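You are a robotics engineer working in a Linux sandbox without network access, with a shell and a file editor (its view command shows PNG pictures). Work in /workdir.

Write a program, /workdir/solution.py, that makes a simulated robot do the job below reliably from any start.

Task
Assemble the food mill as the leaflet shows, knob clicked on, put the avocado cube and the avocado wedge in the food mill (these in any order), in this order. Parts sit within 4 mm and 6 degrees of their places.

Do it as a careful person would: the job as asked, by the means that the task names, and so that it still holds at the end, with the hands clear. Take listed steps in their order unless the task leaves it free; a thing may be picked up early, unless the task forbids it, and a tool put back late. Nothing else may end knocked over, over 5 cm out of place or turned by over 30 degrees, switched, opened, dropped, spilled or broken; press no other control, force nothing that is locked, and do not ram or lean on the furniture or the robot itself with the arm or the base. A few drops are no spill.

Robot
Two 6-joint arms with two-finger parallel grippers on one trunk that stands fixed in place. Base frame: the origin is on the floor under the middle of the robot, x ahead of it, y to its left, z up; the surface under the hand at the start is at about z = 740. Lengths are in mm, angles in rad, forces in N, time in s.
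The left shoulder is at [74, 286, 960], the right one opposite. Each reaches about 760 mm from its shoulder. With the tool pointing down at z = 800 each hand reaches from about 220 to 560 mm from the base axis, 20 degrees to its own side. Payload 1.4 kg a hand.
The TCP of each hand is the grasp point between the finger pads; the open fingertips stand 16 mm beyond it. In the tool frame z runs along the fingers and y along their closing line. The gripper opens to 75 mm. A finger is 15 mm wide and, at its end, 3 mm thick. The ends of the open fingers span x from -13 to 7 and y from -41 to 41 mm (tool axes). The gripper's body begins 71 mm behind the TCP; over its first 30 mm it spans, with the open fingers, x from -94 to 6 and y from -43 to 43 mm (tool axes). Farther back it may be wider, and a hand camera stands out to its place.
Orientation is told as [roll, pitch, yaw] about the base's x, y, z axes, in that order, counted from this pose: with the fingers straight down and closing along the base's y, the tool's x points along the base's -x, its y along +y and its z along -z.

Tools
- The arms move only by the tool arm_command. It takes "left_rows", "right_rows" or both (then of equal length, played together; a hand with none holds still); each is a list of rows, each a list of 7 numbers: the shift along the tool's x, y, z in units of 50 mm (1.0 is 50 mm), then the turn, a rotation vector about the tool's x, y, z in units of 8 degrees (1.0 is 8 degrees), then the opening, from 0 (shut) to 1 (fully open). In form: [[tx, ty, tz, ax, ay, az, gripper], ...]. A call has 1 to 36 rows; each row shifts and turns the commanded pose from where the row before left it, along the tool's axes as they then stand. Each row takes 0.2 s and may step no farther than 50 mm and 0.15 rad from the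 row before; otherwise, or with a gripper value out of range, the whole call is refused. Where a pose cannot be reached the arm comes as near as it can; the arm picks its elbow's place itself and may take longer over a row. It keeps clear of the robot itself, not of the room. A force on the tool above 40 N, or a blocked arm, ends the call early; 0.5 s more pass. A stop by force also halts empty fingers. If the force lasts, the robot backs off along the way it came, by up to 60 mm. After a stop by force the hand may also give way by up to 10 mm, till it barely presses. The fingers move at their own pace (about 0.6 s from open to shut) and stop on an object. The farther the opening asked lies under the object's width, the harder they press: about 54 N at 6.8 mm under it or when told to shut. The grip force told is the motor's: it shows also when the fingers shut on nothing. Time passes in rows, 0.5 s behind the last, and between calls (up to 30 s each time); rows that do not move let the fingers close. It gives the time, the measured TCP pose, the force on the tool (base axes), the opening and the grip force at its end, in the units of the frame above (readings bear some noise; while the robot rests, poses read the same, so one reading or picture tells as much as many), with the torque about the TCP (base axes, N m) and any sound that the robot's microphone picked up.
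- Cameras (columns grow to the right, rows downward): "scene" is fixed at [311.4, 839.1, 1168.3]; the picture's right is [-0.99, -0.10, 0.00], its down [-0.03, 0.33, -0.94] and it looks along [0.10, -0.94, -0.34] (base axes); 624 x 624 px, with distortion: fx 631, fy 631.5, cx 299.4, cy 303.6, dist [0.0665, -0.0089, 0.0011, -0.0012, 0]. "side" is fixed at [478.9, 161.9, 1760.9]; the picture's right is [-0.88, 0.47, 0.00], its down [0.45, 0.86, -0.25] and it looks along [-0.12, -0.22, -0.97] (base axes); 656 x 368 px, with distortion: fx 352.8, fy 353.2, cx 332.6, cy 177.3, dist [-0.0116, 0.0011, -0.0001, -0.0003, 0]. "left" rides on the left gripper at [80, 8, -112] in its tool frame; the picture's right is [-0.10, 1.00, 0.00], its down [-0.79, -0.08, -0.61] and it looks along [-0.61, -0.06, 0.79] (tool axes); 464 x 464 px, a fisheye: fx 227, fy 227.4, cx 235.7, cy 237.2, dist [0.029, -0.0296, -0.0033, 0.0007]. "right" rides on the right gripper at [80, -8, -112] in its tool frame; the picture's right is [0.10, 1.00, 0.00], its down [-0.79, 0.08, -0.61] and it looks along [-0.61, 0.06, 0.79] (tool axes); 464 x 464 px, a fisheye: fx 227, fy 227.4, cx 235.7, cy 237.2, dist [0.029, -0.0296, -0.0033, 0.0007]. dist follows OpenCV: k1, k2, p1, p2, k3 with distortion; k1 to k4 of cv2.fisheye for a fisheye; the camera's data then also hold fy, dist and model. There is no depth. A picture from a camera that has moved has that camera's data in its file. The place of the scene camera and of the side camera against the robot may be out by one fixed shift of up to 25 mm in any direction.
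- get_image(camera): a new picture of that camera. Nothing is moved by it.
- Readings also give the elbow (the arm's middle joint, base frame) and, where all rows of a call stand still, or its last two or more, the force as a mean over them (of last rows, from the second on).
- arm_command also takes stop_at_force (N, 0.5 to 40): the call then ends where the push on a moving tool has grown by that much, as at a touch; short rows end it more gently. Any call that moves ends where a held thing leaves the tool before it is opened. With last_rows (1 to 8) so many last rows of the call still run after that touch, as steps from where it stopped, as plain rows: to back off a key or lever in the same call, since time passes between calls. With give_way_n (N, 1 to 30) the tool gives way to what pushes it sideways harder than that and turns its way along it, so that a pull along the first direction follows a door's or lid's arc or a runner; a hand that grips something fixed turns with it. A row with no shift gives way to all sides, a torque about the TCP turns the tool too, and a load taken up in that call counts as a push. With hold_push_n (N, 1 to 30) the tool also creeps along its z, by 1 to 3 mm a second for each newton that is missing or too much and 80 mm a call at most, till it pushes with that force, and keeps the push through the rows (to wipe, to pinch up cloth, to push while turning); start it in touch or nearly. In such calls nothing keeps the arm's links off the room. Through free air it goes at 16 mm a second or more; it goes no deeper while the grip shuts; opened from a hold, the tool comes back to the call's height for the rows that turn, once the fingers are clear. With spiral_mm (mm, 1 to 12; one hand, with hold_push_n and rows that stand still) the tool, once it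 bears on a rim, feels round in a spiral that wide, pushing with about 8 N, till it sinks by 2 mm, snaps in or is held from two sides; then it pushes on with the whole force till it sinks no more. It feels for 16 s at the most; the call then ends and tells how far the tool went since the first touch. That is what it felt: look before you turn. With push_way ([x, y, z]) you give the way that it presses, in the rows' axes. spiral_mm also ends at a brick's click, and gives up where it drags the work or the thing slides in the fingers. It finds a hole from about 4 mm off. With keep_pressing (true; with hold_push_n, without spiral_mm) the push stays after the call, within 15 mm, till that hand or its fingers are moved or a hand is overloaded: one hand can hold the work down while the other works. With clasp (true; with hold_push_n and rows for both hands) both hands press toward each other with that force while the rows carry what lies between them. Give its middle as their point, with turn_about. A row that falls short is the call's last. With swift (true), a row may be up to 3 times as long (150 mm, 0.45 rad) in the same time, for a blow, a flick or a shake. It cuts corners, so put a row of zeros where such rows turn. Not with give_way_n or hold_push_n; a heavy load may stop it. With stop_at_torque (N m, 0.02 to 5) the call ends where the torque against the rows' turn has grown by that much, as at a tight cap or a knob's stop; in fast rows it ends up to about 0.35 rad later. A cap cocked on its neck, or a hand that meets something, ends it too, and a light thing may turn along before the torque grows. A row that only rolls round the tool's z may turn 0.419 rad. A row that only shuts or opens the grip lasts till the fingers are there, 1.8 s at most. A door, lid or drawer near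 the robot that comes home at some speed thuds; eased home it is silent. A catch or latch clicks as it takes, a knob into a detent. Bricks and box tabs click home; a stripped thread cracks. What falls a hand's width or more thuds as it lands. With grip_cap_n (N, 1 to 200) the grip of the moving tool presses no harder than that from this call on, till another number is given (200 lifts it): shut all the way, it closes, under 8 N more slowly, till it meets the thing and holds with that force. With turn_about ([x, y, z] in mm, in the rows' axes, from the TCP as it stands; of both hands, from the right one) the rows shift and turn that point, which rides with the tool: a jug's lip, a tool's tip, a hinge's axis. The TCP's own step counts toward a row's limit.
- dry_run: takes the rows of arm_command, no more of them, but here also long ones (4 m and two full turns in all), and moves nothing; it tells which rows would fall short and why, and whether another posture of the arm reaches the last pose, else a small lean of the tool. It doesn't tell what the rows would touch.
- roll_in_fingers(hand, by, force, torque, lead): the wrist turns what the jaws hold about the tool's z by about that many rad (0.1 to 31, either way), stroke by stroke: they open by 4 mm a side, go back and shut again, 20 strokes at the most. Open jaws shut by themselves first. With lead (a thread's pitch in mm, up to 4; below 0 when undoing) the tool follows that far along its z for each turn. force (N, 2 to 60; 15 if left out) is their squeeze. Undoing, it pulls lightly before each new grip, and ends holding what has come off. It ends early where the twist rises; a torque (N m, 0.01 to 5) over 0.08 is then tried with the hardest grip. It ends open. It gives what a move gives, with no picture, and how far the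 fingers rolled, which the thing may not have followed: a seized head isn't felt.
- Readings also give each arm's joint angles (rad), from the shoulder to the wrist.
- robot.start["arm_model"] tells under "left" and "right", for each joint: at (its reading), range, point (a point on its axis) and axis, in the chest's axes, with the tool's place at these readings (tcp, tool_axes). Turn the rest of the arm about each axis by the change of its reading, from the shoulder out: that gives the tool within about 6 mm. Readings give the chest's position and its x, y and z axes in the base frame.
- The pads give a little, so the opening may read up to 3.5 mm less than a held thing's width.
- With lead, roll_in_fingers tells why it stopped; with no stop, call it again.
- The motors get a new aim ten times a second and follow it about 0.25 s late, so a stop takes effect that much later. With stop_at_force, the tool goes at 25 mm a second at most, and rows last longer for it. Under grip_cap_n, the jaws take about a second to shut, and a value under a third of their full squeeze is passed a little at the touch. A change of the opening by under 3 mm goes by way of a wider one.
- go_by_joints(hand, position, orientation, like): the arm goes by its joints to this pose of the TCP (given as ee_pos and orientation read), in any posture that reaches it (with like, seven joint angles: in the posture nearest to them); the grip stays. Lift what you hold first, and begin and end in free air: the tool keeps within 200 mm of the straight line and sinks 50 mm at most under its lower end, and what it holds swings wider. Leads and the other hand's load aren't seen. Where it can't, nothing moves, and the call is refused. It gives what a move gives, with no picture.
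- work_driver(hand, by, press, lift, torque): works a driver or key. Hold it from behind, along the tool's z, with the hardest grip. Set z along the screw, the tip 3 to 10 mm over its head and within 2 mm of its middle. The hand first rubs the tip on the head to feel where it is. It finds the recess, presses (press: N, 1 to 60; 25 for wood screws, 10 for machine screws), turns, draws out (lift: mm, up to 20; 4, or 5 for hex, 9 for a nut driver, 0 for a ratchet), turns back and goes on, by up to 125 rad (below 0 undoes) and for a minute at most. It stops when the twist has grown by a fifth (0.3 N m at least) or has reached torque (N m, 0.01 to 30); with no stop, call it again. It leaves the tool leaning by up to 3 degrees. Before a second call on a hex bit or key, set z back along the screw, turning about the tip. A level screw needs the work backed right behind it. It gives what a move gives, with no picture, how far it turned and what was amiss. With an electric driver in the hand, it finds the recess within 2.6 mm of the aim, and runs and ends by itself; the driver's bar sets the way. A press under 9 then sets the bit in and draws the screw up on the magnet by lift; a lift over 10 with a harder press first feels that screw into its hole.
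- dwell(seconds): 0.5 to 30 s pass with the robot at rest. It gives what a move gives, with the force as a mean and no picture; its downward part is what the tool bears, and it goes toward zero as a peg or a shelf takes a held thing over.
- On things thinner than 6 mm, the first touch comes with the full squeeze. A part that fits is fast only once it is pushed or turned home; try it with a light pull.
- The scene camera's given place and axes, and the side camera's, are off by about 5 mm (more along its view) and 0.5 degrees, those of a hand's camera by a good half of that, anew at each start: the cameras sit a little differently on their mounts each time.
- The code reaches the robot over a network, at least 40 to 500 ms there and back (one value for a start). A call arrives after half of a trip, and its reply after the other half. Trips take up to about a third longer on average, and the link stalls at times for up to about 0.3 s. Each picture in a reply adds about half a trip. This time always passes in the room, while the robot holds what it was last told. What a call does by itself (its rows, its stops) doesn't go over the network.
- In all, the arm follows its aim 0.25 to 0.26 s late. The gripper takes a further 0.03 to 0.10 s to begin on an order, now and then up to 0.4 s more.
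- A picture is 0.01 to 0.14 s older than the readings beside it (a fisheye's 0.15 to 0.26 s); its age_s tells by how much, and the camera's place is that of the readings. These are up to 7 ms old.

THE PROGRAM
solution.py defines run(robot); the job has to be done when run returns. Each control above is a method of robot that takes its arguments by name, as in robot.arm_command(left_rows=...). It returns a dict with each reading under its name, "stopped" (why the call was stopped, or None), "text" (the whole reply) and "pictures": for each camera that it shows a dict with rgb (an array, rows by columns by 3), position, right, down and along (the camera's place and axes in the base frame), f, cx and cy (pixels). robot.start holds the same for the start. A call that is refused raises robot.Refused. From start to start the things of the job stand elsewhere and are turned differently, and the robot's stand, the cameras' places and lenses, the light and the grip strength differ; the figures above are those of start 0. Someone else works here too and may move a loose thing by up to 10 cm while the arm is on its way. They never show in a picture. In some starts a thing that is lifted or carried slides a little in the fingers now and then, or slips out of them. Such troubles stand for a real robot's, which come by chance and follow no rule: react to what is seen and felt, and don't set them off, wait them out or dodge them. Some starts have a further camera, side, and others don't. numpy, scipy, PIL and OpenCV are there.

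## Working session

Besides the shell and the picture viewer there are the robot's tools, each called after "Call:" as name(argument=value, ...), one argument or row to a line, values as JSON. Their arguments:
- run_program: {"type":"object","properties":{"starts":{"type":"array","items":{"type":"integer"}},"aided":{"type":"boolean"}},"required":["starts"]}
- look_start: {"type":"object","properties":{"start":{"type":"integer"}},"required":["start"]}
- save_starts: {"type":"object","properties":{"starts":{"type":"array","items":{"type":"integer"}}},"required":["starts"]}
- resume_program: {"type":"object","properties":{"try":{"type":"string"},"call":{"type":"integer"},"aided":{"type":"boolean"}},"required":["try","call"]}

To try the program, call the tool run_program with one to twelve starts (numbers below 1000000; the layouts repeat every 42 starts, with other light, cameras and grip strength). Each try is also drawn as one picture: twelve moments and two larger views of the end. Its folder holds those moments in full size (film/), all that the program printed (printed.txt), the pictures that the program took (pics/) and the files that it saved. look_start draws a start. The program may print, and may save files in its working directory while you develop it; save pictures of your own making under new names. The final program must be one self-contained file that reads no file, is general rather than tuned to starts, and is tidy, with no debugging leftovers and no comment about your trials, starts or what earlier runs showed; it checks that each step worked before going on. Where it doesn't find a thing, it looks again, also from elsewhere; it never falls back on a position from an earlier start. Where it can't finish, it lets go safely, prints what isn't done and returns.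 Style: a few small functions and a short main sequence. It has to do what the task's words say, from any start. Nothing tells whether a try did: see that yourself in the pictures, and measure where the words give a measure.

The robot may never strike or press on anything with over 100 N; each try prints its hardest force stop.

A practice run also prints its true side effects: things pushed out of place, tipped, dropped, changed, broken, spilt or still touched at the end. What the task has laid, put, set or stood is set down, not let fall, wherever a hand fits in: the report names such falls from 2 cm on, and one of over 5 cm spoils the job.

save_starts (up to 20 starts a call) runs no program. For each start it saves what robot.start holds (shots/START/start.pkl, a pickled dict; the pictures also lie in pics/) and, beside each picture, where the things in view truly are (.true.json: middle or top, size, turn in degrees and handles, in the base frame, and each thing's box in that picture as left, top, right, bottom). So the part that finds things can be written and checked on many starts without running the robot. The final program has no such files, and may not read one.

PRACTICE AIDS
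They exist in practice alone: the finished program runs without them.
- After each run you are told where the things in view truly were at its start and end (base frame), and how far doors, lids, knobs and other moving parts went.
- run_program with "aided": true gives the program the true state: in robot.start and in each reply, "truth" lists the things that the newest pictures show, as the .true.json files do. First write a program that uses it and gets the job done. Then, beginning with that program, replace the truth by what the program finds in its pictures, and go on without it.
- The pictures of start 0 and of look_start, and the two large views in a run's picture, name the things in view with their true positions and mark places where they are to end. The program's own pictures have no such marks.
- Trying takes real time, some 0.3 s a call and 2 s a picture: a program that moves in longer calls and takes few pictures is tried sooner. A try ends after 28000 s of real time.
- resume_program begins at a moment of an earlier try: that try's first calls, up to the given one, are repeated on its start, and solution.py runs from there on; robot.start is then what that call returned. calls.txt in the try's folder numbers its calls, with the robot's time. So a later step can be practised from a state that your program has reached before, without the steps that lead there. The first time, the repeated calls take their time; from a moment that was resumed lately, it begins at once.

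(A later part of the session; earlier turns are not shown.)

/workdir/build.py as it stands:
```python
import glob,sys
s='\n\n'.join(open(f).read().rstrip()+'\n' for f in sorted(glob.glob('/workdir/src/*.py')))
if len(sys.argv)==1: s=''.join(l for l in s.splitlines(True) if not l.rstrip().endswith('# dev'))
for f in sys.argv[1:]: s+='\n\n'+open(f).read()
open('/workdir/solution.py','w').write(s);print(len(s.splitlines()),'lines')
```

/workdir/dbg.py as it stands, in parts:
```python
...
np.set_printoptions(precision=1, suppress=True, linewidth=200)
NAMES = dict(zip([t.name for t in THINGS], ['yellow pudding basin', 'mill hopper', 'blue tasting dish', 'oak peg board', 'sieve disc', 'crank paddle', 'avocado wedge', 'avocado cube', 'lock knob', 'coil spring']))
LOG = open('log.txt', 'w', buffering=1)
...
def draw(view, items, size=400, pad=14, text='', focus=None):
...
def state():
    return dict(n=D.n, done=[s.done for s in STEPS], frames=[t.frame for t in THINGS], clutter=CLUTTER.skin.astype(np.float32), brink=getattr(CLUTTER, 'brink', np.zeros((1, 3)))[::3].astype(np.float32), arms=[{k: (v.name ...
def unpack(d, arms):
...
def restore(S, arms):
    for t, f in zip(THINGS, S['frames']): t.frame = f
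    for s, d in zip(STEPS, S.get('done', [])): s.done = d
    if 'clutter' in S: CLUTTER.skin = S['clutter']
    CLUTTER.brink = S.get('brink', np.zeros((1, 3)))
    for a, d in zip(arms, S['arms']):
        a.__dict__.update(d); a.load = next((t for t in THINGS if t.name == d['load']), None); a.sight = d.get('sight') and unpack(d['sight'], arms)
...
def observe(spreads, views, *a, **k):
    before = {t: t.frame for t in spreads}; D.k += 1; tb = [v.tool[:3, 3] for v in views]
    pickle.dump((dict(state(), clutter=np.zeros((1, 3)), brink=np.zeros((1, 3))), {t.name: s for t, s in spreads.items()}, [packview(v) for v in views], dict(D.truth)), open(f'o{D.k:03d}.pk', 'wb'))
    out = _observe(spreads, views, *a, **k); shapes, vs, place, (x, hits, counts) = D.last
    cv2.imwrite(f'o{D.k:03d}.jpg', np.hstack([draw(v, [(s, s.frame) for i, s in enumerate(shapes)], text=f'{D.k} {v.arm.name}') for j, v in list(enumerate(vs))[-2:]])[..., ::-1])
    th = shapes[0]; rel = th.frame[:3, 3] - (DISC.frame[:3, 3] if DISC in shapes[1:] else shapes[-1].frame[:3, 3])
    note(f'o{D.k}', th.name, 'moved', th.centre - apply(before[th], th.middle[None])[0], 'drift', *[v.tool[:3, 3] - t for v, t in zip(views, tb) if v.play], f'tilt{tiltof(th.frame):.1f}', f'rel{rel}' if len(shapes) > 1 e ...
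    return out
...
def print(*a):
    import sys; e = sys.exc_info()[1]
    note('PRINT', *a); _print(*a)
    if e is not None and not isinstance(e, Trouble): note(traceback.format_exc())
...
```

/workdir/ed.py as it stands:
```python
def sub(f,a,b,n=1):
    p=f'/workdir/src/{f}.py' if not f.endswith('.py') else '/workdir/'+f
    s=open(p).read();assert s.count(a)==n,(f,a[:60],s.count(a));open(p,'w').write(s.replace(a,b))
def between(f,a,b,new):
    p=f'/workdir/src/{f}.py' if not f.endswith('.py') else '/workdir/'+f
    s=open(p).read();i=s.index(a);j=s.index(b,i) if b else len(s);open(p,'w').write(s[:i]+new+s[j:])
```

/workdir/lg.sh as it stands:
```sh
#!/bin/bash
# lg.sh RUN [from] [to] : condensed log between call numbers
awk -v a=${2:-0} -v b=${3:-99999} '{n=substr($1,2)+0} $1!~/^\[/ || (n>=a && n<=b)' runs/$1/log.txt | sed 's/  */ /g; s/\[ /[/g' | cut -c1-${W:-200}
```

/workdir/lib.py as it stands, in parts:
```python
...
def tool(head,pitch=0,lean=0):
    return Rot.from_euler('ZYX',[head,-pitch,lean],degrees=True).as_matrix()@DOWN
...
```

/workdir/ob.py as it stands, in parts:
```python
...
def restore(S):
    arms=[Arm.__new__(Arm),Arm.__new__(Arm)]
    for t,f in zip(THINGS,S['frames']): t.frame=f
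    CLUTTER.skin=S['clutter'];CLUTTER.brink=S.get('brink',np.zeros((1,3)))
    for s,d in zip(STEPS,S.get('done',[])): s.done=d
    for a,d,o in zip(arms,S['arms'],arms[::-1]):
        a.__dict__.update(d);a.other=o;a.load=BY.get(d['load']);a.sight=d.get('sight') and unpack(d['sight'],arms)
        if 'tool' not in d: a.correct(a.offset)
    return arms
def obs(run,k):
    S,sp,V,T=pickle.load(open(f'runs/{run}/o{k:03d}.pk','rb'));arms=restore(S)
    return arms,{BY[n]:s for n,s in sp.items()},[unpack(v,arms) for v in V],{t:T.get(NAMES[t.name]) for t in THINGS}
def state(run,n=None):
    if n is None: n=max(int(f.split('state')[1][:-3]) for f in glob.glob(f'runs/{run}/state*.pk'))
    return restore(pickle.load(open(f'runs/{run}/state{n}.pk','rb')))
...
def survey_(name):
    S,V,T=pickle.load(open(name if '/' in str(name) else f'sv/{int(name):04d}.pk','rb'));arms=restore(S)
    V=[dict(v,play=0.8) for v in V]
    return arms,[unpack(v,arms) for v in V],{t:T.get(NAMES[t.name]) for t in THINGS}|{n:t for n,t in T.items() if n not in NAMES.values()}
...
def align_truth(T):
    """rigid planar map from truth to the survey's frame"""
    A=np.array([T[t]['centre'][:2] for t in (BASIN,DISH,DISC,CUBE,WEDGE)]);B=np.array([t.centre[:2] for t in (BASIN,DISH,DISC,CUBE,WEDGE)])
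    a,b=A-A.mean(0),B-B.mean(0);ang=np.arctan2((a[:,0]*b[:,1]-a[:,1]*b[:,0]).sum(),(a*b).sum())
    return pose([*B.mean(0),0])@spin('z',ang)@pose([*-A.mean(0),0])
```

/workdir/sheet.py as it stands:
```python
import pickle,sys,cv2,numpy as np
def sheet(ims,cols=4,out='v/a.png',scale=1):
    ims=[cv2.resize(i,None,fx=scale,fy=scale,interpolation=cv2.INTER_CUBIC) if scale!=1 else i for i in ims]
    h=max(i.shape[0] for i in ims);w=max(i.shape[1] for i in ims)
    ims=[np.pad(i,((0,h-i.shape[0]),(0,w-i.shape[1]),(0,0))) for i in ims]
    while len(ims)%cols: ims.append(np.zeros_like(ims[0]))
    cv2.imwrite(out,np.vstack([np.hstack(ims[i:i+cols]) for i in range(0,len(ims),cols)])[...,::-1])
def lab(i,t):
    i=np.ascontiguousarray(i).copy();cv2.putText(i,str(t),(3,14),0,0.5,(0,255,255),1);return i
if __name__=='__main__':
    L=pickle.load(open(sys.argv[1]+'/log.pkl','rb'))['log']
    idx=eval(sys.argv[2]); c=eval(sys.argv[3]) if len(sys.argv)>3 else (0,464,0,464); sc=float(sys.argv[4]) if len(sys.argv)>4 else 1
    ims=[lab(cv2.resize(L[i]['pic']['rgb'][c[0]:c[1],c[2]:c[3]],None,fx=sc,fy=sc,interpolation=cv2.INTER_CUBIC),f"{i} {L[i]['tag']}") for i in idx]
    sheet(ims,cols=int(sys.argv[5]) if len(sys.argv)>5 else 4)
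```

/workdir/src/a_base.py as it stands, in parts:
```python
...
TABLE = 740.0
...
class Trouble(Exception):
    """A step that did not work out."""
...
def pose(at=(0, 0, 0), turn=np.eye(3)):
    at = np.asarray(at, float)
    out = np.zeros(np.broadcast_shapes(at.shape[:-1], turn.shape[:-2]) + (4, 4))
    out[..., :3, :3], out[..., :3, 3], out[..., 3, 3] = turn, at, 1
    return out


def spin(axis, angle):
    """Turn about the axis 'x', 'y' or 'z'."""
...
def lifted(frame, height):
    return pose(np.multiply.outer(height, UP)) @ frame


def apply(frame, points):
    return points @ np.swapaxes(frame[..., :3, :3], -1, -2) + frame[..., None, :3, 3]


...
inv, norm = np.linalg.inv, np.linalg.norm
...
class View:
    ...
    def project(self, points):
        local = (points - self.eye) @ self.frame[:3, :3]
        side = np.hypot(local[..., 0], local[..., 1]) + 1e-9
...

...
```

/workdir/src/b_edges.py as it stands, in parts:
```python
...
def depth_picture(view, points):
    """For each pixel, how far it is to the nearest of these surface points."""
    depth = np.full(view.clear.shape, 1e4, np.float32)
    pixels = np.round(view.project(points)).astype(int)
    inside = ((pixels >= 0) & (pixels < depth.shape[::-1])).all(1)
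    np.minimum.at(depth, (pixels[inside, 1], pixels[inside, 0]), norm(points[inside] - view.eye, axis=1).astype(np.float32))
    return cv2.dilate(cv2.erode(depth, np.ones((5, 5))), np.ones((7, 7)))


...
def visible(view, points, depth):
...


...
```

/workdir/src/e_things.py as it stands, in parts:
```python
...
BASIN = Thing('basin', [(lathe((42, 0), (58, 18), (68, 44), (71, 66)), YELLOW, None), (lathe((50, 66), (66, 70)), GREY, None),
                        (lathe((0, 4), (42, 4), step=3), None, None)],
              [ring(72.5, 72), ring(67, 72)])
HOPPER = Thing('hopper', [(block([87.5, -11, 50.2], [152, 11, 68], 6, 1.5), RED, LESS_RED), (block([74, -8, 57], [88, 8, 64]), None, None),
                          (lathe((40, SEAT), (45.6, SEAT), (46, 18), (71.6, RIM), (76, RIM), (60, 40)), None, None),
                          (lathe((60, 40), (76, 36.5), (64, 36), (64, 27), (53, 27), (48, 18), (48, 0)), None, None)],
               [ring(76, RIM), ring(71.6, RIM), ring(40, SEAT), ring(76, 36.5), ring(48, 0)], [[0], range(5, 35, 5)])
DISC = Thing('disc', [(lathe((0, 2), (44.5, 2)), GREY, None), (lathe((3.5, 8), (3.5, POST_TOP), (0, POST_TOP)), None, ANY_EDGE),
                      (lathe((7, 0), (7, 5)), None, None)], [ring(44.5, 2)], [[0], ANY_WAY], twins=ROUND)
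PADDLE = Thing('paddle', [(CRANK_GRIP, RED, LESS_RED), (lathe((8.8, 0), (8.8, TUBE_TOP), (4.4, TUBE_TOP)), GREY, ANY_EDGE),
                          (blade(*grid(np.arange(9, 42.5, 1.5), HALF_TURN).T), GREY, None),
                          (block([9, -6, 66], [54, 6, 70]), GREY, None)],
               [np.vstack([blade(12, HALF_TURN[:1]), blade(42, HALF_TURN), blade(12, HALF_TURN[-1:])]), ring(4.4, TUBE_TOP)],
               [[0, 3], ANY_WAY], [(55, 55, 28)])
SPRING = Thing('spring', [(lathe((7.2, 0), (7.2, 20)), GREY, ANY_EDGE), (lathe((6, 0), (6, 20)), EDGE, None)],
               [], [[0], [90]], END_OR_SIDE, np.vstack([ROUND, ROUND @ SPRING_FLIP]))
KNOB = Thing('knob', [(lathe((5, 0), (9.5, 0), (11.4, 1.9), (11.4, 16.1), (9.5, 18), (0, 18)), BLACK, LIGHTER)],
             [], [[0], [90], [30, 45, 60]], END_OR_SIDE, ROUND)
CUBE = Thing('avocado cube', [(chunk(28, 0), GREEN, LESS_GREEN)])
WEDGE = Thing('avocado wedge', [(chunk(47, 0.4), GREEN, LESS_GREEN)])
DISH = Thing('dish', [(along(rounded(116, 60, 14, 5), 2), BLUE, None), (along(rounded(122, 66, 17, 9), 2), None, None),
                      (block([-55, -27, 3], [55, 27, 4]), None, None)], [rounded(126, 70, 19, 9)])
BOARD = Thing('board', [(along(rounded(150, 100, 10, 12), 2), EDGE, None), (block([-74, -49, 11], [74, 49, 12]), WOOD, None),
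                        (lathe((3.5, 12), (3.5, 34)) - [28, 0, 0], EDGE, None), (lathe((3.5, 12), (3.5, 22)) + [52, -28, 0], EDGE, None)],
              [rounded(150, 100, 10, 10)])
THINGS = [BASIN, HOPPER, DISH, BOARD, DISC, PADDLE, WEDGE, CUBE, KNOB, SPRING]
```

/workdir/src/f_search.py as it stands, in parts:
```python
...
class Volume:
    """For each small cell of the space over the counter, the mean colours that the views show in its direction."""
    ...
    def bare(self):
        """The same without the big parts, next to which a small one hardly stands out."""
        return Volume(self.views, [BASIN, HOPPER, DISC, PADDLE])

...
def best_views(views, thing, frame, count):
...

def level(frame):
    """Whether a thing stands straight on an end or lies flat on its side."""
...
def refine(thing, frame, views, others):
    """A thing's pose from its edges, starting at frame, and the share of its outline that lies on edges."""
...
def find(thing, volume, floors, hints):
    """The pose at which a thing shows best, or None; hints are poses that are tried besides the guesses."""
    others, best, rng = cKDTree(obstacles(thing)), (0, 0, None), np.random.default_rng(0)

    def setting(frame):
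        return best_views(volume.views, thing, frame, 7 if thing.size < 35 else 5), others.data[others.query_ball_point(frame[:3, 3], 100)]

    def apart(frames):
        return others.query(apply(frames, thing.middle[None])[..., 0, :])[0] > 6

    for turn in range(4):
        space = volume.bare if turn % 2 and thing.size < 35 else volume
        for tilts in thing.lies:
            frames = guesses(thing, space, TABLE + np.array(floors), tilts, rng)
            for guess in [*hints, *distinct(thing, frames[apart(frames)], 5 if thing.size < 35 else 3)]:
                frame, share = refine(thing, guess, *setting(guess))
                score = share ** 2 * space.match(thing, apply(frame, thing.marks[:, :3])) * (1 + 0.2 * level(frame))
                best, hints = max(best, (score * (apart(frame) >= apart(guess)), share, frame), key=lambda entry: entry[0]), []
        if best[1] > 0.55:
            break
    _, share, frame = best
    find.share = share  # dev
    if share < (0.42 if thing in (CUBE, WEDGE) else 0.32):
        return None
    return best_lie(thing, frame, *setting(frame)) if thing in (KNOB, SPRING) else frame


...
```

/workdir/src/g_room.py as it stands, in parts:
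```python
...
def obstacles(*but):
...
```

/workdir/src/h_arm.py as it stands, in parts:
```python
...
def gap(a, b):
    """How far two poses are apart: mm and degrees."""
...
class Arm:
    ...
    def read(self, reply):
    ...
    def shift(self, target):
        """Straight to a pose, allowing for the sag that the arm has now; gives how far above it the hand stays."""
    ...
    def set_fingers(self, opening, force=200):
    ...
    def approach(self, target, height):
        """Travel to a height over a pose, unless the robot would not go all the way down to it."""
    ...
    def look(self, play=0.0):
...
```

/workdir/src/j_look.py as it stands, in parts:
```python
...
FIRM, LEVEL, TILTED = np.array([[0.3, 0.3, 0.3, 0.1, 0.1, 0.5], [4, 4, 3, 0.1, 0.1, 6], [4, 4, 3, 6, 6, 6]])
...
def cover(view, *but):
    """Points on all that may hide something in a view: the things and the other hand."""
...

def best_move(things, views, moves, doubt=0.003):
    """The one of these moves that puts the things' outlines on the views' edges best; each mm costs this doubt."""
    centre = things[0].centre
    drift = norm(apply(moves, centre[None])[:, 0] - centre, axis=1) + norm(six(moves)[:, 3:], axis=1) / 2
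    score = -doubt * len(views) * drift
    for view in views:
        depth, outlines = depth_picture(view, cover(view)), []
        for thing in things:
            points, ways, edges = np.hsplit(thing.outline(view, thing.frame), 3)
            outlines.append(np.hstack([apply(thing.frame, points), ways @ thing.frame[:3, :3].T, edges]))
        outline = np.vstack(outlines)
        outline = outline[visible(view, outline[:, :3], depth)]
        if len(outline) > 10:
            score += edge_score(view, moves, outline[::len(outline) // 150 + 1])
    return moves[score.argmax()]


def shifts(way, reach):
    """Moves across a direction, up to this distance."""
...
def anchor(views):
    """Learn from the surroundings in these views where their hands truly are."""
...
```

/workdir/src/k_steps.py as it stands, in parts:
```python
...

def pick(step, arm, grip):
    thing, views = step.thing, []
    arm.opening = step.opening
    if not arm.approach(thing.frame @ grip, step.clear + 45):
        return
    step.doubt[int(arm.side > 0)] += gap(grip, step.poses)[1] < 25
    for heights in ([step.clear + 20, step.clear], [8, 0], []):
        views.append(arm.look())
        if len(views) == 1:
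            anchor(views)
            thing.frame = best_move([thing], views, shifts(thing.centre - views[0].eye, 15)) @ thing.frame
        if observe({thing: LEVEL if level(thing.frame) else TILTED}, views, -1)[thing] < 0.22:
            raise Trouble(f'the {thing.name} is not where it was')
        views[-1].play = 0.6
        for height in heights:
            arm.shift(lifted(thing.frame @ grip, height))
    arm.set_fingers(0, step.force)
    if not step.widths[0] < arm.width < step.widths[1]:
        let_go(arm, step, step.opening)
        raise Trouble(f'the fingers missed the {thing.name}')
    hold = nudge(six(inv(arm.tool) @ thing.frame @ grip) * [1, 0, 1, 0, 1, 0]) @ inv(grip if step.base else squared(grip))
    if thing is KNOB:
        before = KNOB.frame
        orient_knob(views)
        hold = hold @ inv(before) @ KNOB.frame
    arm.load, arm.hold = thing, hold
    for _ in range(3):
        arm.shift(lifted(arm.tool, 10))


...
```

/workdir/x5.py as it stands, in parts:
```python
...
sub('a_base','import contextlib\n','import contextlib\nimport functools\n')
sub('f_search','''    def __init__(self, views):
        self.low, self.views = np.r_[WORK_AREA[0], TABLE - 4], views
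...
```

```bash
cd /workdir; cat sh.py; python3 sh.py 031_start49; ls runs/031_start49 | head -40
```

```text
import sys,cv2,numpy as np
from sheet import sheet
run=sys.argv[1];idx=eval(sys.argv[2]);cols=int(sys.argv[3]) if len(sys.argv)>3 else 2;sc=float(sys.argv[4]) if len(sys.argv)>4 else 1
sheet([cv2.imread(f'runs/{run}/o{i:03d}.jpg')[...,::-1] for i in idx],cols,scale=sc)
calls.txt
film
film.png
log.txt
o001.jpg
o001.pk
o002.jpg
o002.pk
o003.jpg
o003.pk
o004.jpg
o004.pk
o005.jpg
o005.pk
o006.jpg
o006.pk
o007.jpg
o007.pk
o008.jpg
o008.pk
o009.jpg
o009.pk
o010.jpg
o010.pk
o011.jpg
o011.pk
pics
printed.txt
rec.pk
solution.py
state305.pk
survey144.pk
survey191.pk
survey241.pk
survey291.pk
survey44.pk
survey94.pkTraceback (most recent call last):
  File "/workdir/sh.py", line 3, in <module>
    run=sys.argv[1];idx=eval(sys.argv[2]);cols=int(sys.argv[3]) if len(sys.argv)>3 else 2;sc=float(sys.argv[4]) if len(sys.argv)>4 else 1
                             ~~~~~~~~^^^
IndexError: list index out of range
```

```bash
cd /workdir; python3 sh.py 031_start49 [1,2,3,4] 2; ./lg.sh 031_start7 | grep -v find | head -40
```

```text
[3 7s] fingers 75.0 0.1N
[7 16s] fingers 75.1 0.2N
[26 61s] fingers 75.1 0.0N
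[44 105s] fingers 75.0 0.1N
[44 105s] knob tilt 0 0.00 -0.18
[44 105s] GRIP knob left h-9 p40 q[0.4 1.3 0.7 0.4 1.7 0.2] 11.0
[46 141s] approach True left [659.9 82. 759.5] off [0.8 0.5 6.8] trunk 344
[47 141s] best_move knob [10.8 12.5 9.6] 0deg
[47 141s] o1 knob moved [-0.2 -0.1 -0.1] drift tilt0.0 z747.8 kno0.16(46) T[659. 97. 749.] y-96 t0
[47 141s] PRINT Trouble: the knob is not where it was.
[50 148s] fingers 75.0 0.0N
[54 159s] fingers 75.1 0.1N
[73 204s] fingers 75.1 0.1N
[91 248s] fingers 75.0 0.0N
[91 248s] knob tilt 0 0.00 -0.17
[91 248s] GRIP knob left h-6 p40 q[0.4 1.3 0.7 0.4 1.7 0.2] 12.2
[93 284s] approach True left [659.9 81.7 759.5] off [1.3 -0.4 5.4] trunk 343
[94 284s] best_move knob [0. 0. 0.] 0deg
[94 284s] o2 knob moved [-0. 0. -0.] drift tilt0.0 z738.3 kno0.00(5) T[659. 97. 749.] y-96 t0
[94 284s] PRINT Trouble: the knob is not where it was.
[97 292s] fingers 75.0 0.1N
[101 303s] fingers 74.7 0.0N
[120 348s] fingers 74.7 0.1N
[138 393s] fingers 75.0 0.1N
[138 393s] knob tilt 0 0.00 -0.20
[138 393s] GRIP knob left h-10 p40 q[0.4 1.3 0.8 0.4 1.7 0.1] 13.0
[140 429s] approach True left [659.7 82.3 759.6] off [-0.7 1.1 3.2] trunk 344
[141 429s] best_move knob [0. 0. 0.] 0deg
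[141 429s] o3 knob moved [0. 0. 0.] drift tilt0.0 z738.4 kno0.00(0) T[659. 97. 749.] y-96 t0
[142 432s] MOVED lock knob [-5. 60. 0.]
[142 432s] shift [2.9 -0.5 1.8] z799.4 lag[2.1 0.9 5.5] F[-0.1 0.4 0.5] w36.9
[143 434s] shift [-0.4 0.2 0.1] z777.7 lag[1.6 1.1 5.6] F[3.2 -1.1 0.5] w36.9
[144 434s] o4 knob moved [0.5 1.1 0.1] drift [-0. -0. -0.] tilt0.0 z738.6 kno0.00(1)/0.00(81) T[654. 157. 749.] y-96 t0
[144 434s] PRINT Trouble: the knob is not where it was.
[147 440s] fingers 75.0 0.0N
[151 452s] fingers 75.0 0.2N
[170 497s] fingers 75.0 0.1N
[188 541s] fingers 75.0 0.0N
[188 541s] knob tilt 0 0.00 -0.14
[188 541s] GRIP knob left h19 p40 q[0.3 1.3 0.7 0.5 2. 0.6] 10.1
```

View /workdir/v/a.png

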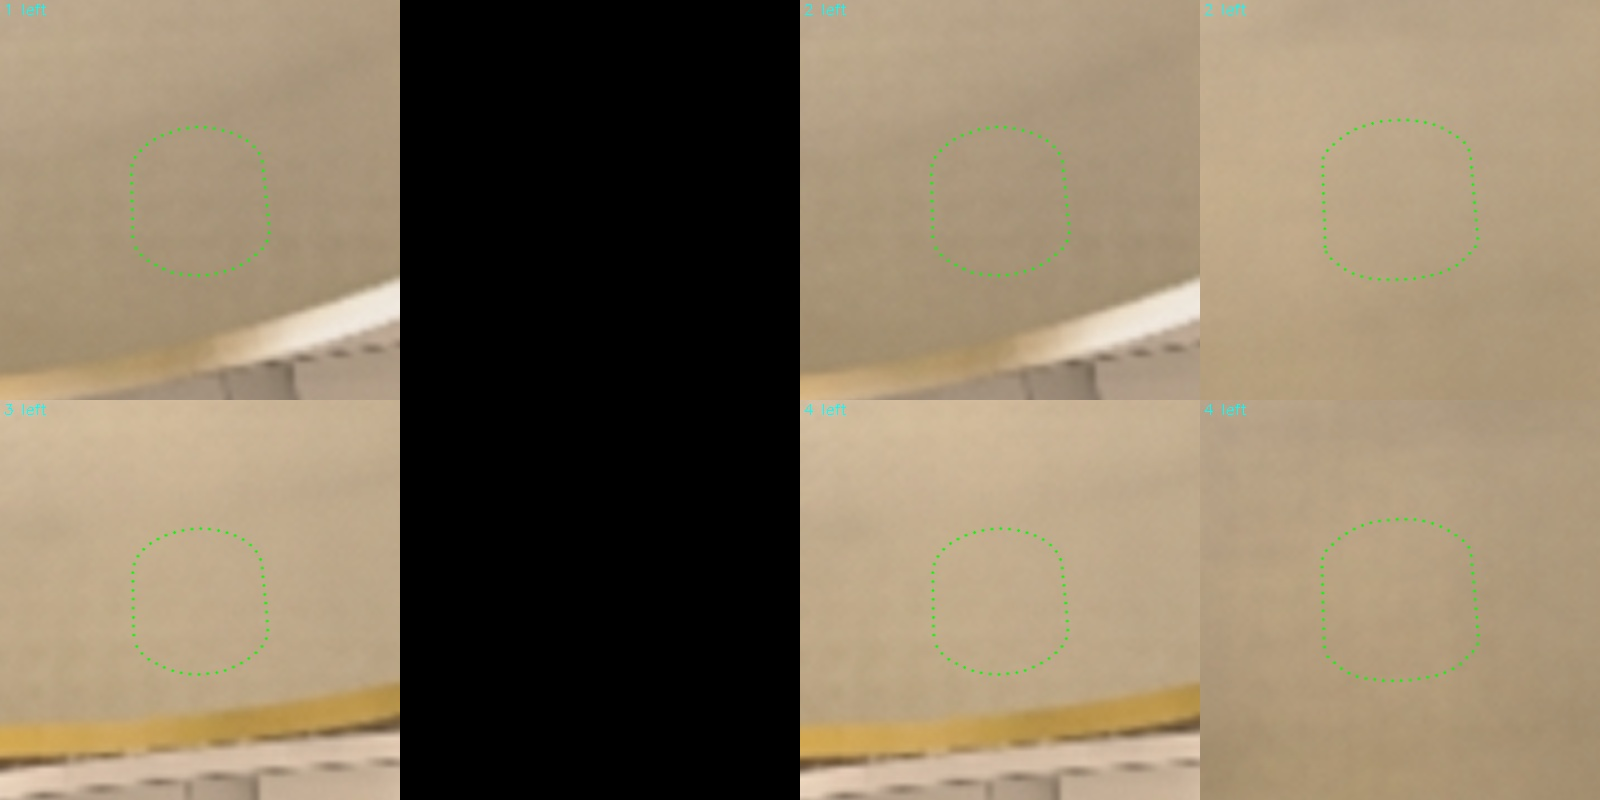

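```bash
cd /workdir; export OMP_NUM_THREADS=1 OPENBLAS_NUM_THREADS=1; cat > t48.py <<'E'
import glob,re,numpy as np,sys
np.set_printoptions(precision=1,suppress=True,linewidth=200)
for f in sorted(sum((glob.glob(f'runs/{r}*/log.txt') for r in sys.argv[1:]),[])):
    out=[];cur=None
    for l in open(f):
        if 'GRIP' in l: cur=[l.split('GRIP')[1].split()[0][:3],np.zeros(3)]
        elif cur and ('best_move' in l or ' moved ' in l):
            cur[1]+=np.array(re.search(r'(?:best_move [a-z ]+|moved) \[([^\]]*)\]',l).group(1).split(),float)
        elif cur and ('fingers' in l): out.append(f'{cur[0]}{np.linalg.norm(cur[1]):.1f}');cur=None
    print(f[5:17],*out)
E
python3 t48.py 029 030 031; cat t42.py
```

```text
029_start11/ hop3.4 dis2.8 pad0.9 spr1.7 kno1.6 avo0.7 avo1.0
029_start23/ hop3.0 dis2.7 pad1.4 pad2.3 spr2.7 spr3.3 kno1.7 avo1.5 avo3.4
029_start25/ hop1.4 hop2.3 dis6.6 pad1.2 spr2.0 kno0.1 avo2.3 avo2.2 avo1.9
029_start27/ hop2.5 dis0.5 pad1.9 spr3.2 kno5.0 kno6.0 avo1.5
029_start29/ hop7.6 dis1.9 pad1.3 spr3.4 kno5.2 avo2.2 avo3.9
029_start6/l hop1.9 dis2.1 dis2.5 pad1.7 spr4.4 kno1.7 avo5.6 avo3.2
030_start1/l hop1.0 dis2.2 pad0.8 spr3.7 kno1.0 avo3.8 avo1.5
030_start2/l hop3.3 dis2.0 pad0.7 spr6.2 kno5.8 avo1.2 avo6.1
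030_start28/ hop1.4 hop7.8 hop6.1 hop5.5 hop3.4 dis4.6 pad0.9 pad4.6 spr3.2 kno8.7
030_start38/ hop3.4 dis2.3 dis3.4 pad4.1 spr2.5 kno1.3 avo1.7 avo3.4
030_start4/l hop4.0 dis1.1 pad1.9 spr0.8 kno1.3 avo4.1 avo3.2
030_start7/l hop1.9 dis1.9 pad2.3 spr2.1
031_start13/ kno1.0 hop2.6 dis2.3 pad1.4 spr1.6 kno3.4 avo2.8 avo0.8
031_start28/ hop1.1 hop2.4 dis3.9 pad1.5 pad3.2 spr2.7 kno1.2 avo3.0 avo1.2
031_start49/ kno0.2 kno0.2 kno18.3 kno0.5 kno0.3 kno0.4
031_start7/l kno18.9 kno0.0 kno1.2 kno20.7 kno20.7 kno20.4
import re,glob,collections,numpy as np,sys
P=collections.defaultdict(list)
for f in sorted(sum([glob.glob(f'runs/{a}*') for a in sys.argv[1:]],[])):
    log=open(f+'/log.txt').read().split('\n')
    for i,l in enumerate(log):
        m=re.search(r' o(\d+) (.*) moved.* z7[\d.]+ \w\w\w(\S+)',l)
        if m:
            s=[(float(a),int(b)) for a,b in re.findall(r'([\d.]+)\((\d+)\)',m[3])]
            P[m[2]].append((round(s[-1][0]*s[-1][1]/(s[-1][1]+5),2),s[-1][1],len(s),f[5:].replace('_start','/')+':'+m[1]))
        m=re.search(r' o(\d+) (.*) moved.* rel\[.*?\] \w\w\w(\S+) (\w\w\w)(\S+)',l)
        if m and 'LOWER' not in log[i+1] and 'SITS' not in log[i+1]:
            s=np.array([(float(a),int(b)) for a,b in re.findall(r'([\d.]+)\((\d+)\)',m[5])])
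            P['mill '+m[4]].append((round(s[:,0]@s[:,1]/(s[:,1].sum()+5),2),int(s[:,1].sum()),f[5:].replace('_start','/')+':'+m[1]))
for k,v in P.items(): print(k,len(v),' '.join(str(x).replace(' ','').replace("'",'').replace('np.float64','') for x in sorted(v)[:7]))
```

```bash
cd /workdir; export OMP_NUM_THREADS=1 OPENBLAS_NUM_THREADS=1; grep -h 'find board' runs/02[89]*/log.txt runs/03*/log.txt | grep '^\[44 ' | cut -c1-120; cat > t49.py <<'E'
from ob import *
n=sys.argv[1];th=BOARD
arms,V,T=survey_(n);state(n.split('/')[1],44) if len(sys.argv)<3 else 0
c=np.array(T[BOARD]['centre'],float);M=align_truth(T)
f=M@pose([c[0],c[1],TABLE-2])@spin('z',np.radians(T[BOARD]['yaw']))
ims=[]
for k in (0,1):
  g,s=refine(th,f@spin('z',k*np.pi),best_views(V,th,f,5),np.zeros((0,3)));g2,s2=refine(th,f@spin('z',k*np.pi),best_views(V,th,f,5),obstacles(th));print(s,s2,g[:3,3])
  ims+=[draw(v,[(th,g)],size=320) for v in best_views(V,th,f,5)]
sheet(ims,5)
E
python3 t49.py runs/031_start13/survey44.pk x 2>&1 | tail -3
```

```text
[44 98s]   find board 0.63 [ 401.1 -173.3  761.9] t0 T[ 400. -172.  757.] y-90 t0
[44 92s]   find board 0.80 [ 488.5 -299.3  762. ] t0 T[ 500. -272.  757.] y-90 t0
[44 111s]   find board 0.65 [ 494.  -223.2  759. ] t0 T[ 487. -235.  757.] y-94 t0
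[44 104s]   find board 0.63 [408.7 -86.7 761.4] t0 T[407. -82. 757.] y-85 t0
[44 98s]   find board 0.56 [ 407.9 -257.4  761. ] t0 T[ 400. -260.  757.] y-95 t0
[44 92s]   find board 0.68 [ 490.3 -298.6  758.5] t0 T[ 500. -272.  757.] y-90 t0
[44 93s]   find board 0.54 [ 356.1 -119.5  760. ] t0 T[ 350. -122.  757.] y-90 t0
[44 112s]   find board 0.62 [ 493.8 -224.5  757.4] t0 T[ 487. -235.  757.] y-94 t0
[44 100s]   find board 0.52 [ 356.7 -149.   753.9] t0 T[ 355. -133.  757.] y-85 t0
[44 110s]   find board 0.53 [299.5 -95.8 759.7] t0 T[299. -96. 757.] y-91 t0
[44 102s]   find board 0.64 [ 399.6 -279.1  761.5] t0 T[ 400. -272.  757.] y-90 t0
[44 96s]   find board 0.57 [ 465.4 -215.3  757.6] t0 T[ 453. -214.  757.] y-85 t0
[44 94s]   find board 0.67 [ 496.1 -221.9  760.8] t0 T[ 500. -222.  757.] y-90 t0
[44 96s]   find board 0.72 [ 512.5 -262.2  760.7] t0 T[ 500. -272.  757.] y-90 t0
[44 95s]   find board 0.70 [463.9 -71.  760.8] t0 T[461. -58. 757.] y-95 t0
[44 105s]   find board 0.62 [ 499.9 -130.7  760.3] t0 T[ 500. -122.  757.] y-90 t0
[44 96s]   find board 0.16 NONE T[ 481. -305.  757.] y-96 t0
[44 94s]   find board 0.65 [ 497.9 -220.5  759.4] t0 T[ 500. -222.  757.] y-90 t0
[44 104s]   find board 0.58 [ 503.5 -132.   758.8] t0 T[ 500. -122.  757.] y-90 t0
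[44 105s]   find board 0.61 [ 500.7 -132.5  760.6] t0 T[ 500. -122.  757.] y-90 t0
    return points @ np.swapaxes(frame[..., :3, :3], -1, -2) + frame[..., None, :3, 3]
                                ~~~~~^^^^^^^^^^^^^
TypeError: 'NoneType' object is not subscriptable
```

```bash
cd /workdir; export OMP_NUM_THREADS=1 OPENBLAS_NUM_THREADS=1; sed -i "s/state(n.split('\/')\[1\],44) if len(sys.argv)<3 else 0/state(n.split('\/')[1],int(sys.argv[2]))/" t49.py; ls runs/031_start13/state*; python3 t49.py runs/031_start13/survey44.pk 70 2>&1 | tail -3
```

```text
runs/031_start13/state116.pk
runs/031_start13/state158.pk
runs/031_start13/state207.pk
runs/031_start13/state259.pk
runs/031_start13/state310.pk
runs/031_start13/state358.pk
runs/031_start13/state406.pk
runs/031_start13/state70.pk
0.5233985903507873 0.5811676393313033 [ 477.   -306.47  740.95]
0.5385894402851441 0.5655990996003094 [ 476.67 -306.32  741.36]
```

View /workdir/v/a.png

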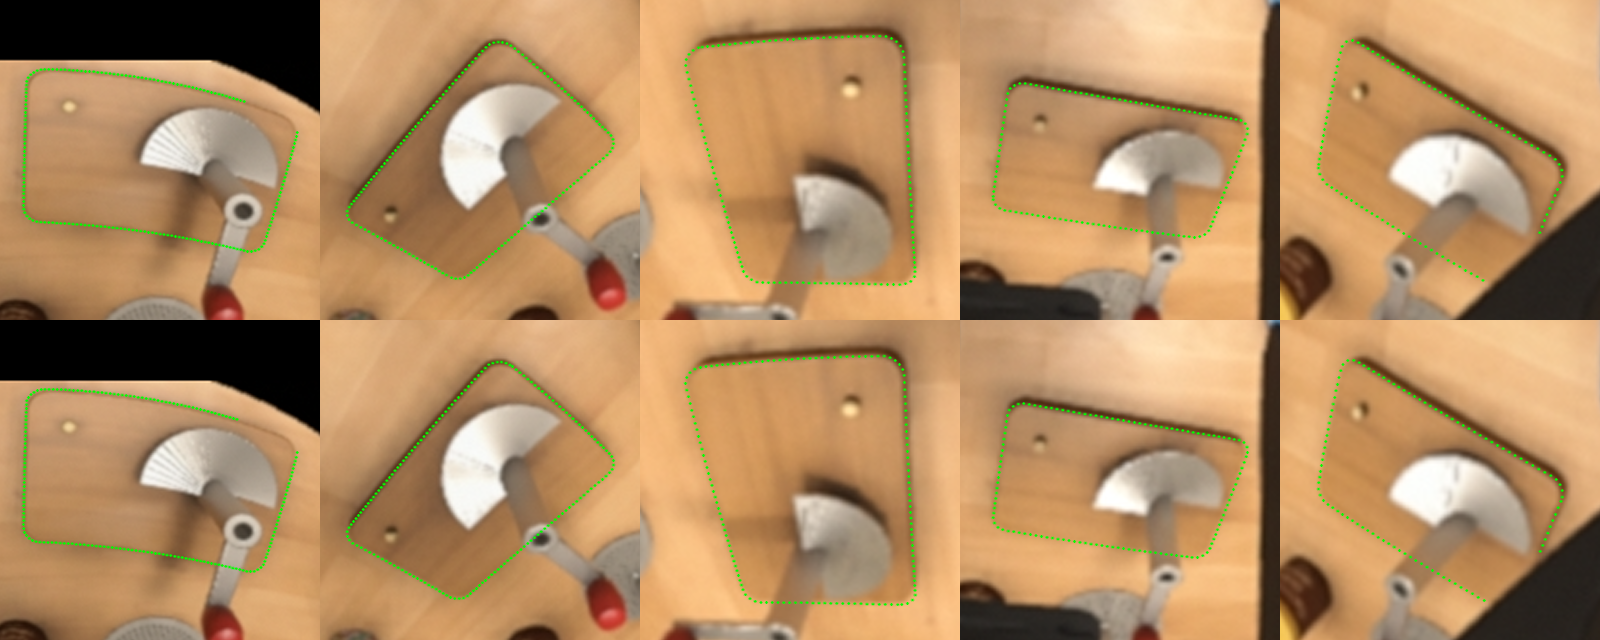

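```bash
cd /workdir; export OMP_NUM_THREADS=1 OPENBLAS_NUM_THREADS=1; python3 - <<'E'
from ed import *
sub('b_edges','''    return cv2.dilate(cv2.erode(depth, np.ones((5, 5))), np.ones((7, 7)))''',
'''    layers = (depth, 5), (np.where(depth < 100, depth, np.float32(1e4)), 13)  # near points leave wider gaps
    return np.minimum(*(cv2.dilate(cv2.erode(layer, np.ones((n, n))), np.ones((n + 2, n + 2))) for layer, n in layers))''')
sub('e_things','THINGS = [BASIN, HOPPER, DISH, BOARD, DISC, PADDLE, WEDGE, CUBE, KNOB, SPRING]','''BIG_PARTS = [BASIN, HOPPER, DISC, PADDLE]
THINGS = BIG_PARTS + [DISH, BOARD, WEDGE, CUBE, KNOB, SPRING]''')
sub('f_search','Volume(self.views, [BASIN, HOPPER, DISC, PADDLE])','Volume(self.views, BIG_PARTS)')
sub('f_search','next to which a small one hardly','next to which another thing hardly')
sub('f_search','if turn % 2 and thing.size < 35 else','if turn % 2 and thing not in BIG_PARTS else')
sub('f_search',"[..., 0, :])[0] > 6","[..., 0, :])[0] > 6 * (thing is not BOARD)")
sub('j_look','def best_move(','''def in_sight(thing, view):
    """Whether the other things leave a fair part of this one free in a view."""
    points = apply(thing.frame, thing.skin)
    free, whole = (visible(view, points, depth_picture(view, others)).sum() for others in (cover(view, thing), points[:0]))
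    return free > 0.3 * whole


def best_move(''')
between('k_steps','def pick(','    arm.set_fingers(0, step.force)','''def home_in(thing, arm, views):
    """Look at a thing on the way down to it, and add the view to these. If it is hidden, go by its neighbours."""
    view = arm.look()
    if not views:
        anchor([view])
    if in_sight(thing, view):
        if not views:
            thing.frame = best_move([thing], [view], shifts(thing.centre - view.eye, 15)) @ thing.frame
        views.append(view)
        if observe({thing: LEVEL if level(thing.frame) else TILTED}, views, -1)[thing] < 0.22:
            raise Trouble(f'the {thing.name} is not where it was')
        view.play = 0.6
    else:
        view.play = 2
        observe({part: 0 * FIRM for part in sorted(BIG_PARTS, key=lambda part: norm(part.centre - thing.centre))}, [view])


def pick(step, arm, grip):
    thing, views = step.thing, []
    arm.opening = step.opening
    if not arm.approach(thing.frame @ grip, step.clear + 45):
        return
    step.doubt[int(arm.side > 0)] += gap(grip, step.poses)[1] < 25
    for heights in ([step.clear + 20, step.clear], [8, 0], []):
        home_in(thing, arm, views)
        for height in heights:
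            arm.shift(lifted(thing.frame @ grip, height))
''')
for f in ('ob.py','dbg.py'):
    s=open(f).read()
    import re
    i=s.index('NAMES');j=s.index('\n',i)
    s=s[:i]+"ORDER = [BASIN, HOPPER, DISH, BOARD, DISC, PADDLE, WEDGE, CUBE, KNOB, SPRING]\n"+s[i:j].replace('in THINGS','in ORDER')+s[j:]
    s=s.replace("zip(THINGS,S['frames'])","zip(ORDER,S['frames'])").replace("zip(THINGS, S['frames'])","zip(ORDER, S['frames'])").replace("frames=[t.frame for t in THINGS]","frames=[t.frame for t in ORDER]")
    open(f,'w').write(s)
E
cat > t50.py <<'E'
from ob import *
from multiprocessing import Pool
new=depth_picture
def old(view, points):
    depth = np.full(view.clear.shape, 1e4, np.float32)
    pixels = np.round(view.project(points)).astype(int)
    inside = ((pixels >= 0) & (pixels < depth.shape[::-1])).all(1)
    np.minimum.at(depth, (pixels[inside, 1], pixels[inside, 0]), norm(points[inside] - view.eye, axis=1).astype(np.float32))
    return cv2.dilate(cv2.erode(depth, np.ones((5, 5))), np.ones((7, 7)))
def job(run):
    cv2.setNumThreads(1);out=[run];G=observe.__globals__
    for f in sorted(glob.glob(f'runs/{run}/o*.pk')):
        k=int(f[-6:-3]);R=[]
        for d in (old,new):
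            G['depth_picture']=d;arms,sp,V,T=obs(run,k);th=list(sp)[0]
            sight=in_sight(th,V[-1])
            sh=observe(sp,V);R.append((th.centre-(list(sp)[-1].centre if len(sp)>1 else V[-1].eye),sh[th],sh[list(sp)[-1]]))
        if norm(R[0][0]-R[1][0])>0.5 or abs(R[0][1]-R[1][1])>0.05 or (len(sp)==1 and not sight): out.append(f'  o{k} {th.name} {len(sp)} {R[1][0]-R[0][0]} {R[0][1]:.2f}->{R[1][1]:.2f} {R[0][2]:.2f}->{R[1][2]:.2f} {sight}')
    return '\n'.join(out)
if __name__=='__main__':
    with Pool(2) as p:
        for l in p.imap(job,sys.argv[1:]): print(l,flush=True)
E
time python3 t50.py 031_start49 031_start13 031_start28 029_start23 029_start27 030_start38
```

```text
031_start49
  o1 knob 1 [0. 0. 0.] 0.30->0.30 0.30->0.30 False
  o2 knob 1 [-0.    0.24 -0.08] 0.03->0.30 0.03->0.30 False
  o3 knob 1 [0. 0. 0.] 0.30->0.30 0.30->0.30 False
  o4 knob 1 [0.07 0.16 0.06] 0.02->0.30 0.02->0.30 False
  o6 knob 1 [0. 0. 0.] 0.30->0.30 0.30->0.30 False
  o7 knob 1 [-0.32  0.08 -0.42] 0.02->0.30 0.02->0.30 False
  o8 knob 1 [0. 0. 0.] 0.30->0.30 0.30->0.30 False
  o9 knob 1 [-0.06  0.34 -0.11] 0.02->0.30 0.02->0.30 False
  o10 knob 1 [0. 0. 0.] 0.30->0.30 0.30->0.30 False
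  o11 knob 1 [-0.15 -0.43 -0.05] 0.02->0.30 0.02->0.30 False
031_start13
031_start28
029_start23
  o30 spring 1 [0. 0. 0.] 0.50->0.50 0.50->0.50 False
  o39 spring 5 [-0.01  0.39  0.74] 0.10->0.19 0.23->0.47 True
029_start27
030_start38
  o17 disc 3 [-0.03 -0.02 -0.35] 0.53->0.76 0.50->0.50 False
  o18 disc 3 [ 0.39 -0.49  0.32] 0.30->0.76 0.37->0.46 False
  o19 disc 3 [ 0.21  0.12 -0.64] 0.62->0.61 0.46->0.46 False
real	3m9.558s
user	4m59.948s
sys	0m18.448s
```

```bash
cd /workdir; export OMP_NUM_THREADS=1 OPENBLAS_NUM_THREADS=1; python3 - <<'E'
from ed import *
sub('k_steps','''    else:
        view.play = 2
''','''    elif not views:
        view.play = 2
''')
from ob import *
arms,sp,V,T=obs('029_start23',30);v=V[-1];th=SPRING;P=apply(th.frame,th.skin)
print([visible(v,P,depth_picture(v,o)).sum() for o in (cover(v,th),P[:0])],len(P))
for t in THINGS:
    if t is not th and t.frame is not None: print(t.name,visible(v,P,depth_picture(v,apply(t.frame,t.skin))).sum())
ims=[draw(v,[(th,th.frame)],r=120)]
for k in (1,2,3,4):
    arms,sp,V,T=obs('031_start49',k);v=V[-1];v.play=2;t0=v.tool[:3,3]
    print(observe({part: 0 * FIRM for part in sorted(BIG_PARTS, key=lambda part: norm(part.centre - KNOB.centre))}, [v]).values(),v.tool[:3,3]-t0)
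    ims.append(draw(v,[(t,t.frame) for t in BIG_PARTS],r=232,centre=(232,232)))
sheet(ims,3)
E
```

```text
[np.int64(34), np.int64(600)] 600
basin 600
hopper 600
disc 600
paddle 600
dish 600
board 600
avocado wedge 600
avocado cube 600
knob 34
dict_values([np.float64(0.5414351792681524), np.float64(0.540414676311822), np.float64(0.3), np.float64(0.3)]) [-1.23  0.34  0.47]
dict_values([np.float64(0.8997248841021358), np.float64(0.4634287889568494), np.float64(0.3), np.float64(0.3)]) [-0.77 -0.47 -0.31]
dict_values([np.float64(0.7499774160188941), np.float64(0.63917462049609), np.float64(0.3), np.float64(0.3)]) [-0.09 -0.46 -0.62]
dict_values([np.float64(0.8370605079733939), np.float64(0.4443648871388975), np.float64(0.3), np.float64(0.3)]) [-0.28  0.2  -1.27]
```

View /workdir/v/a.png

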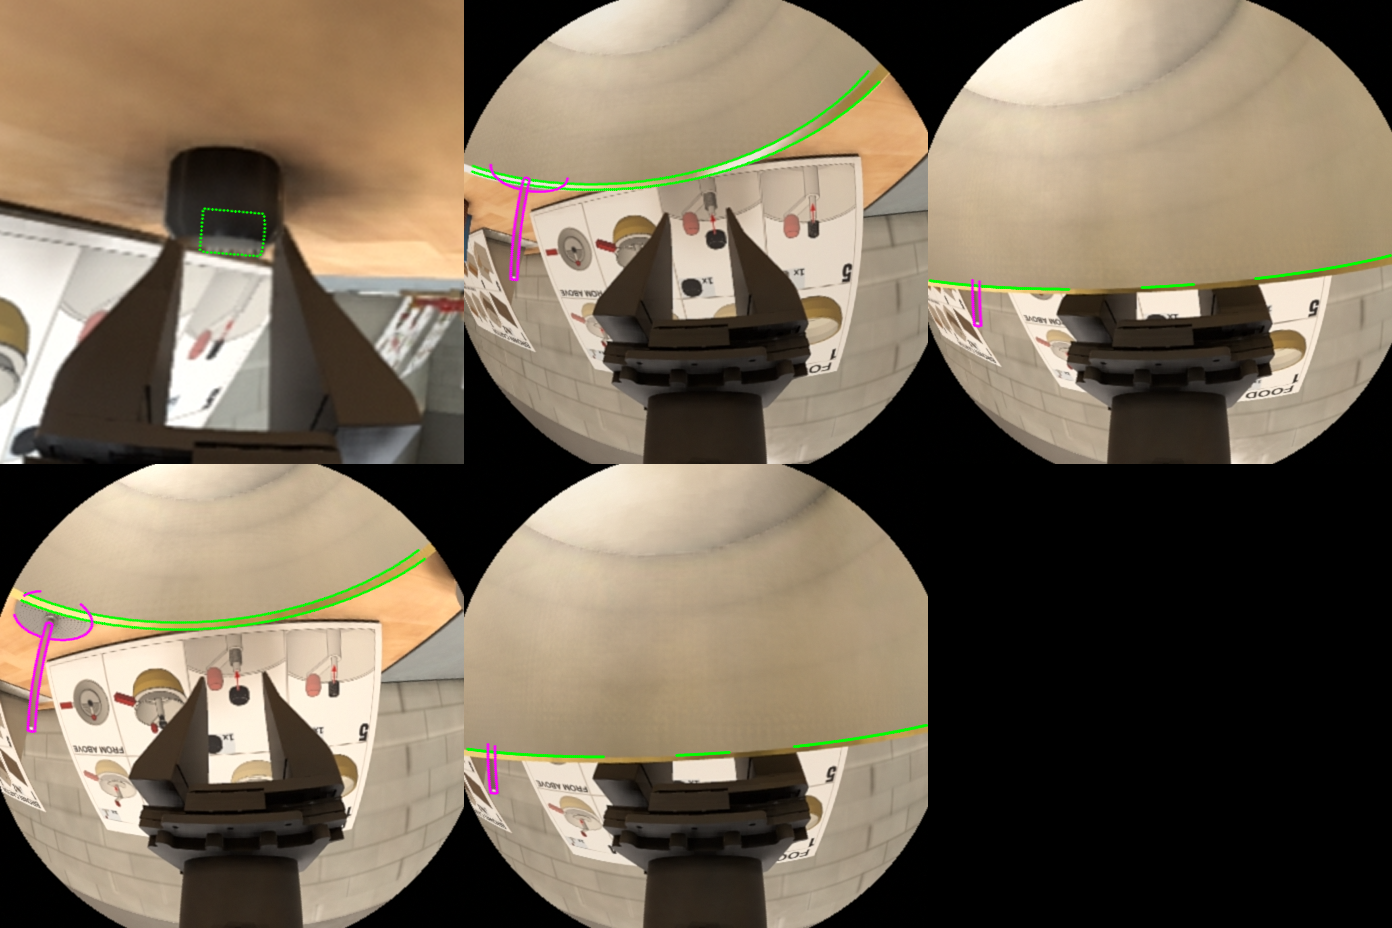

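```bash
cd /workdir; python3 build.py dbg.py
```

```text
1807 lines
```

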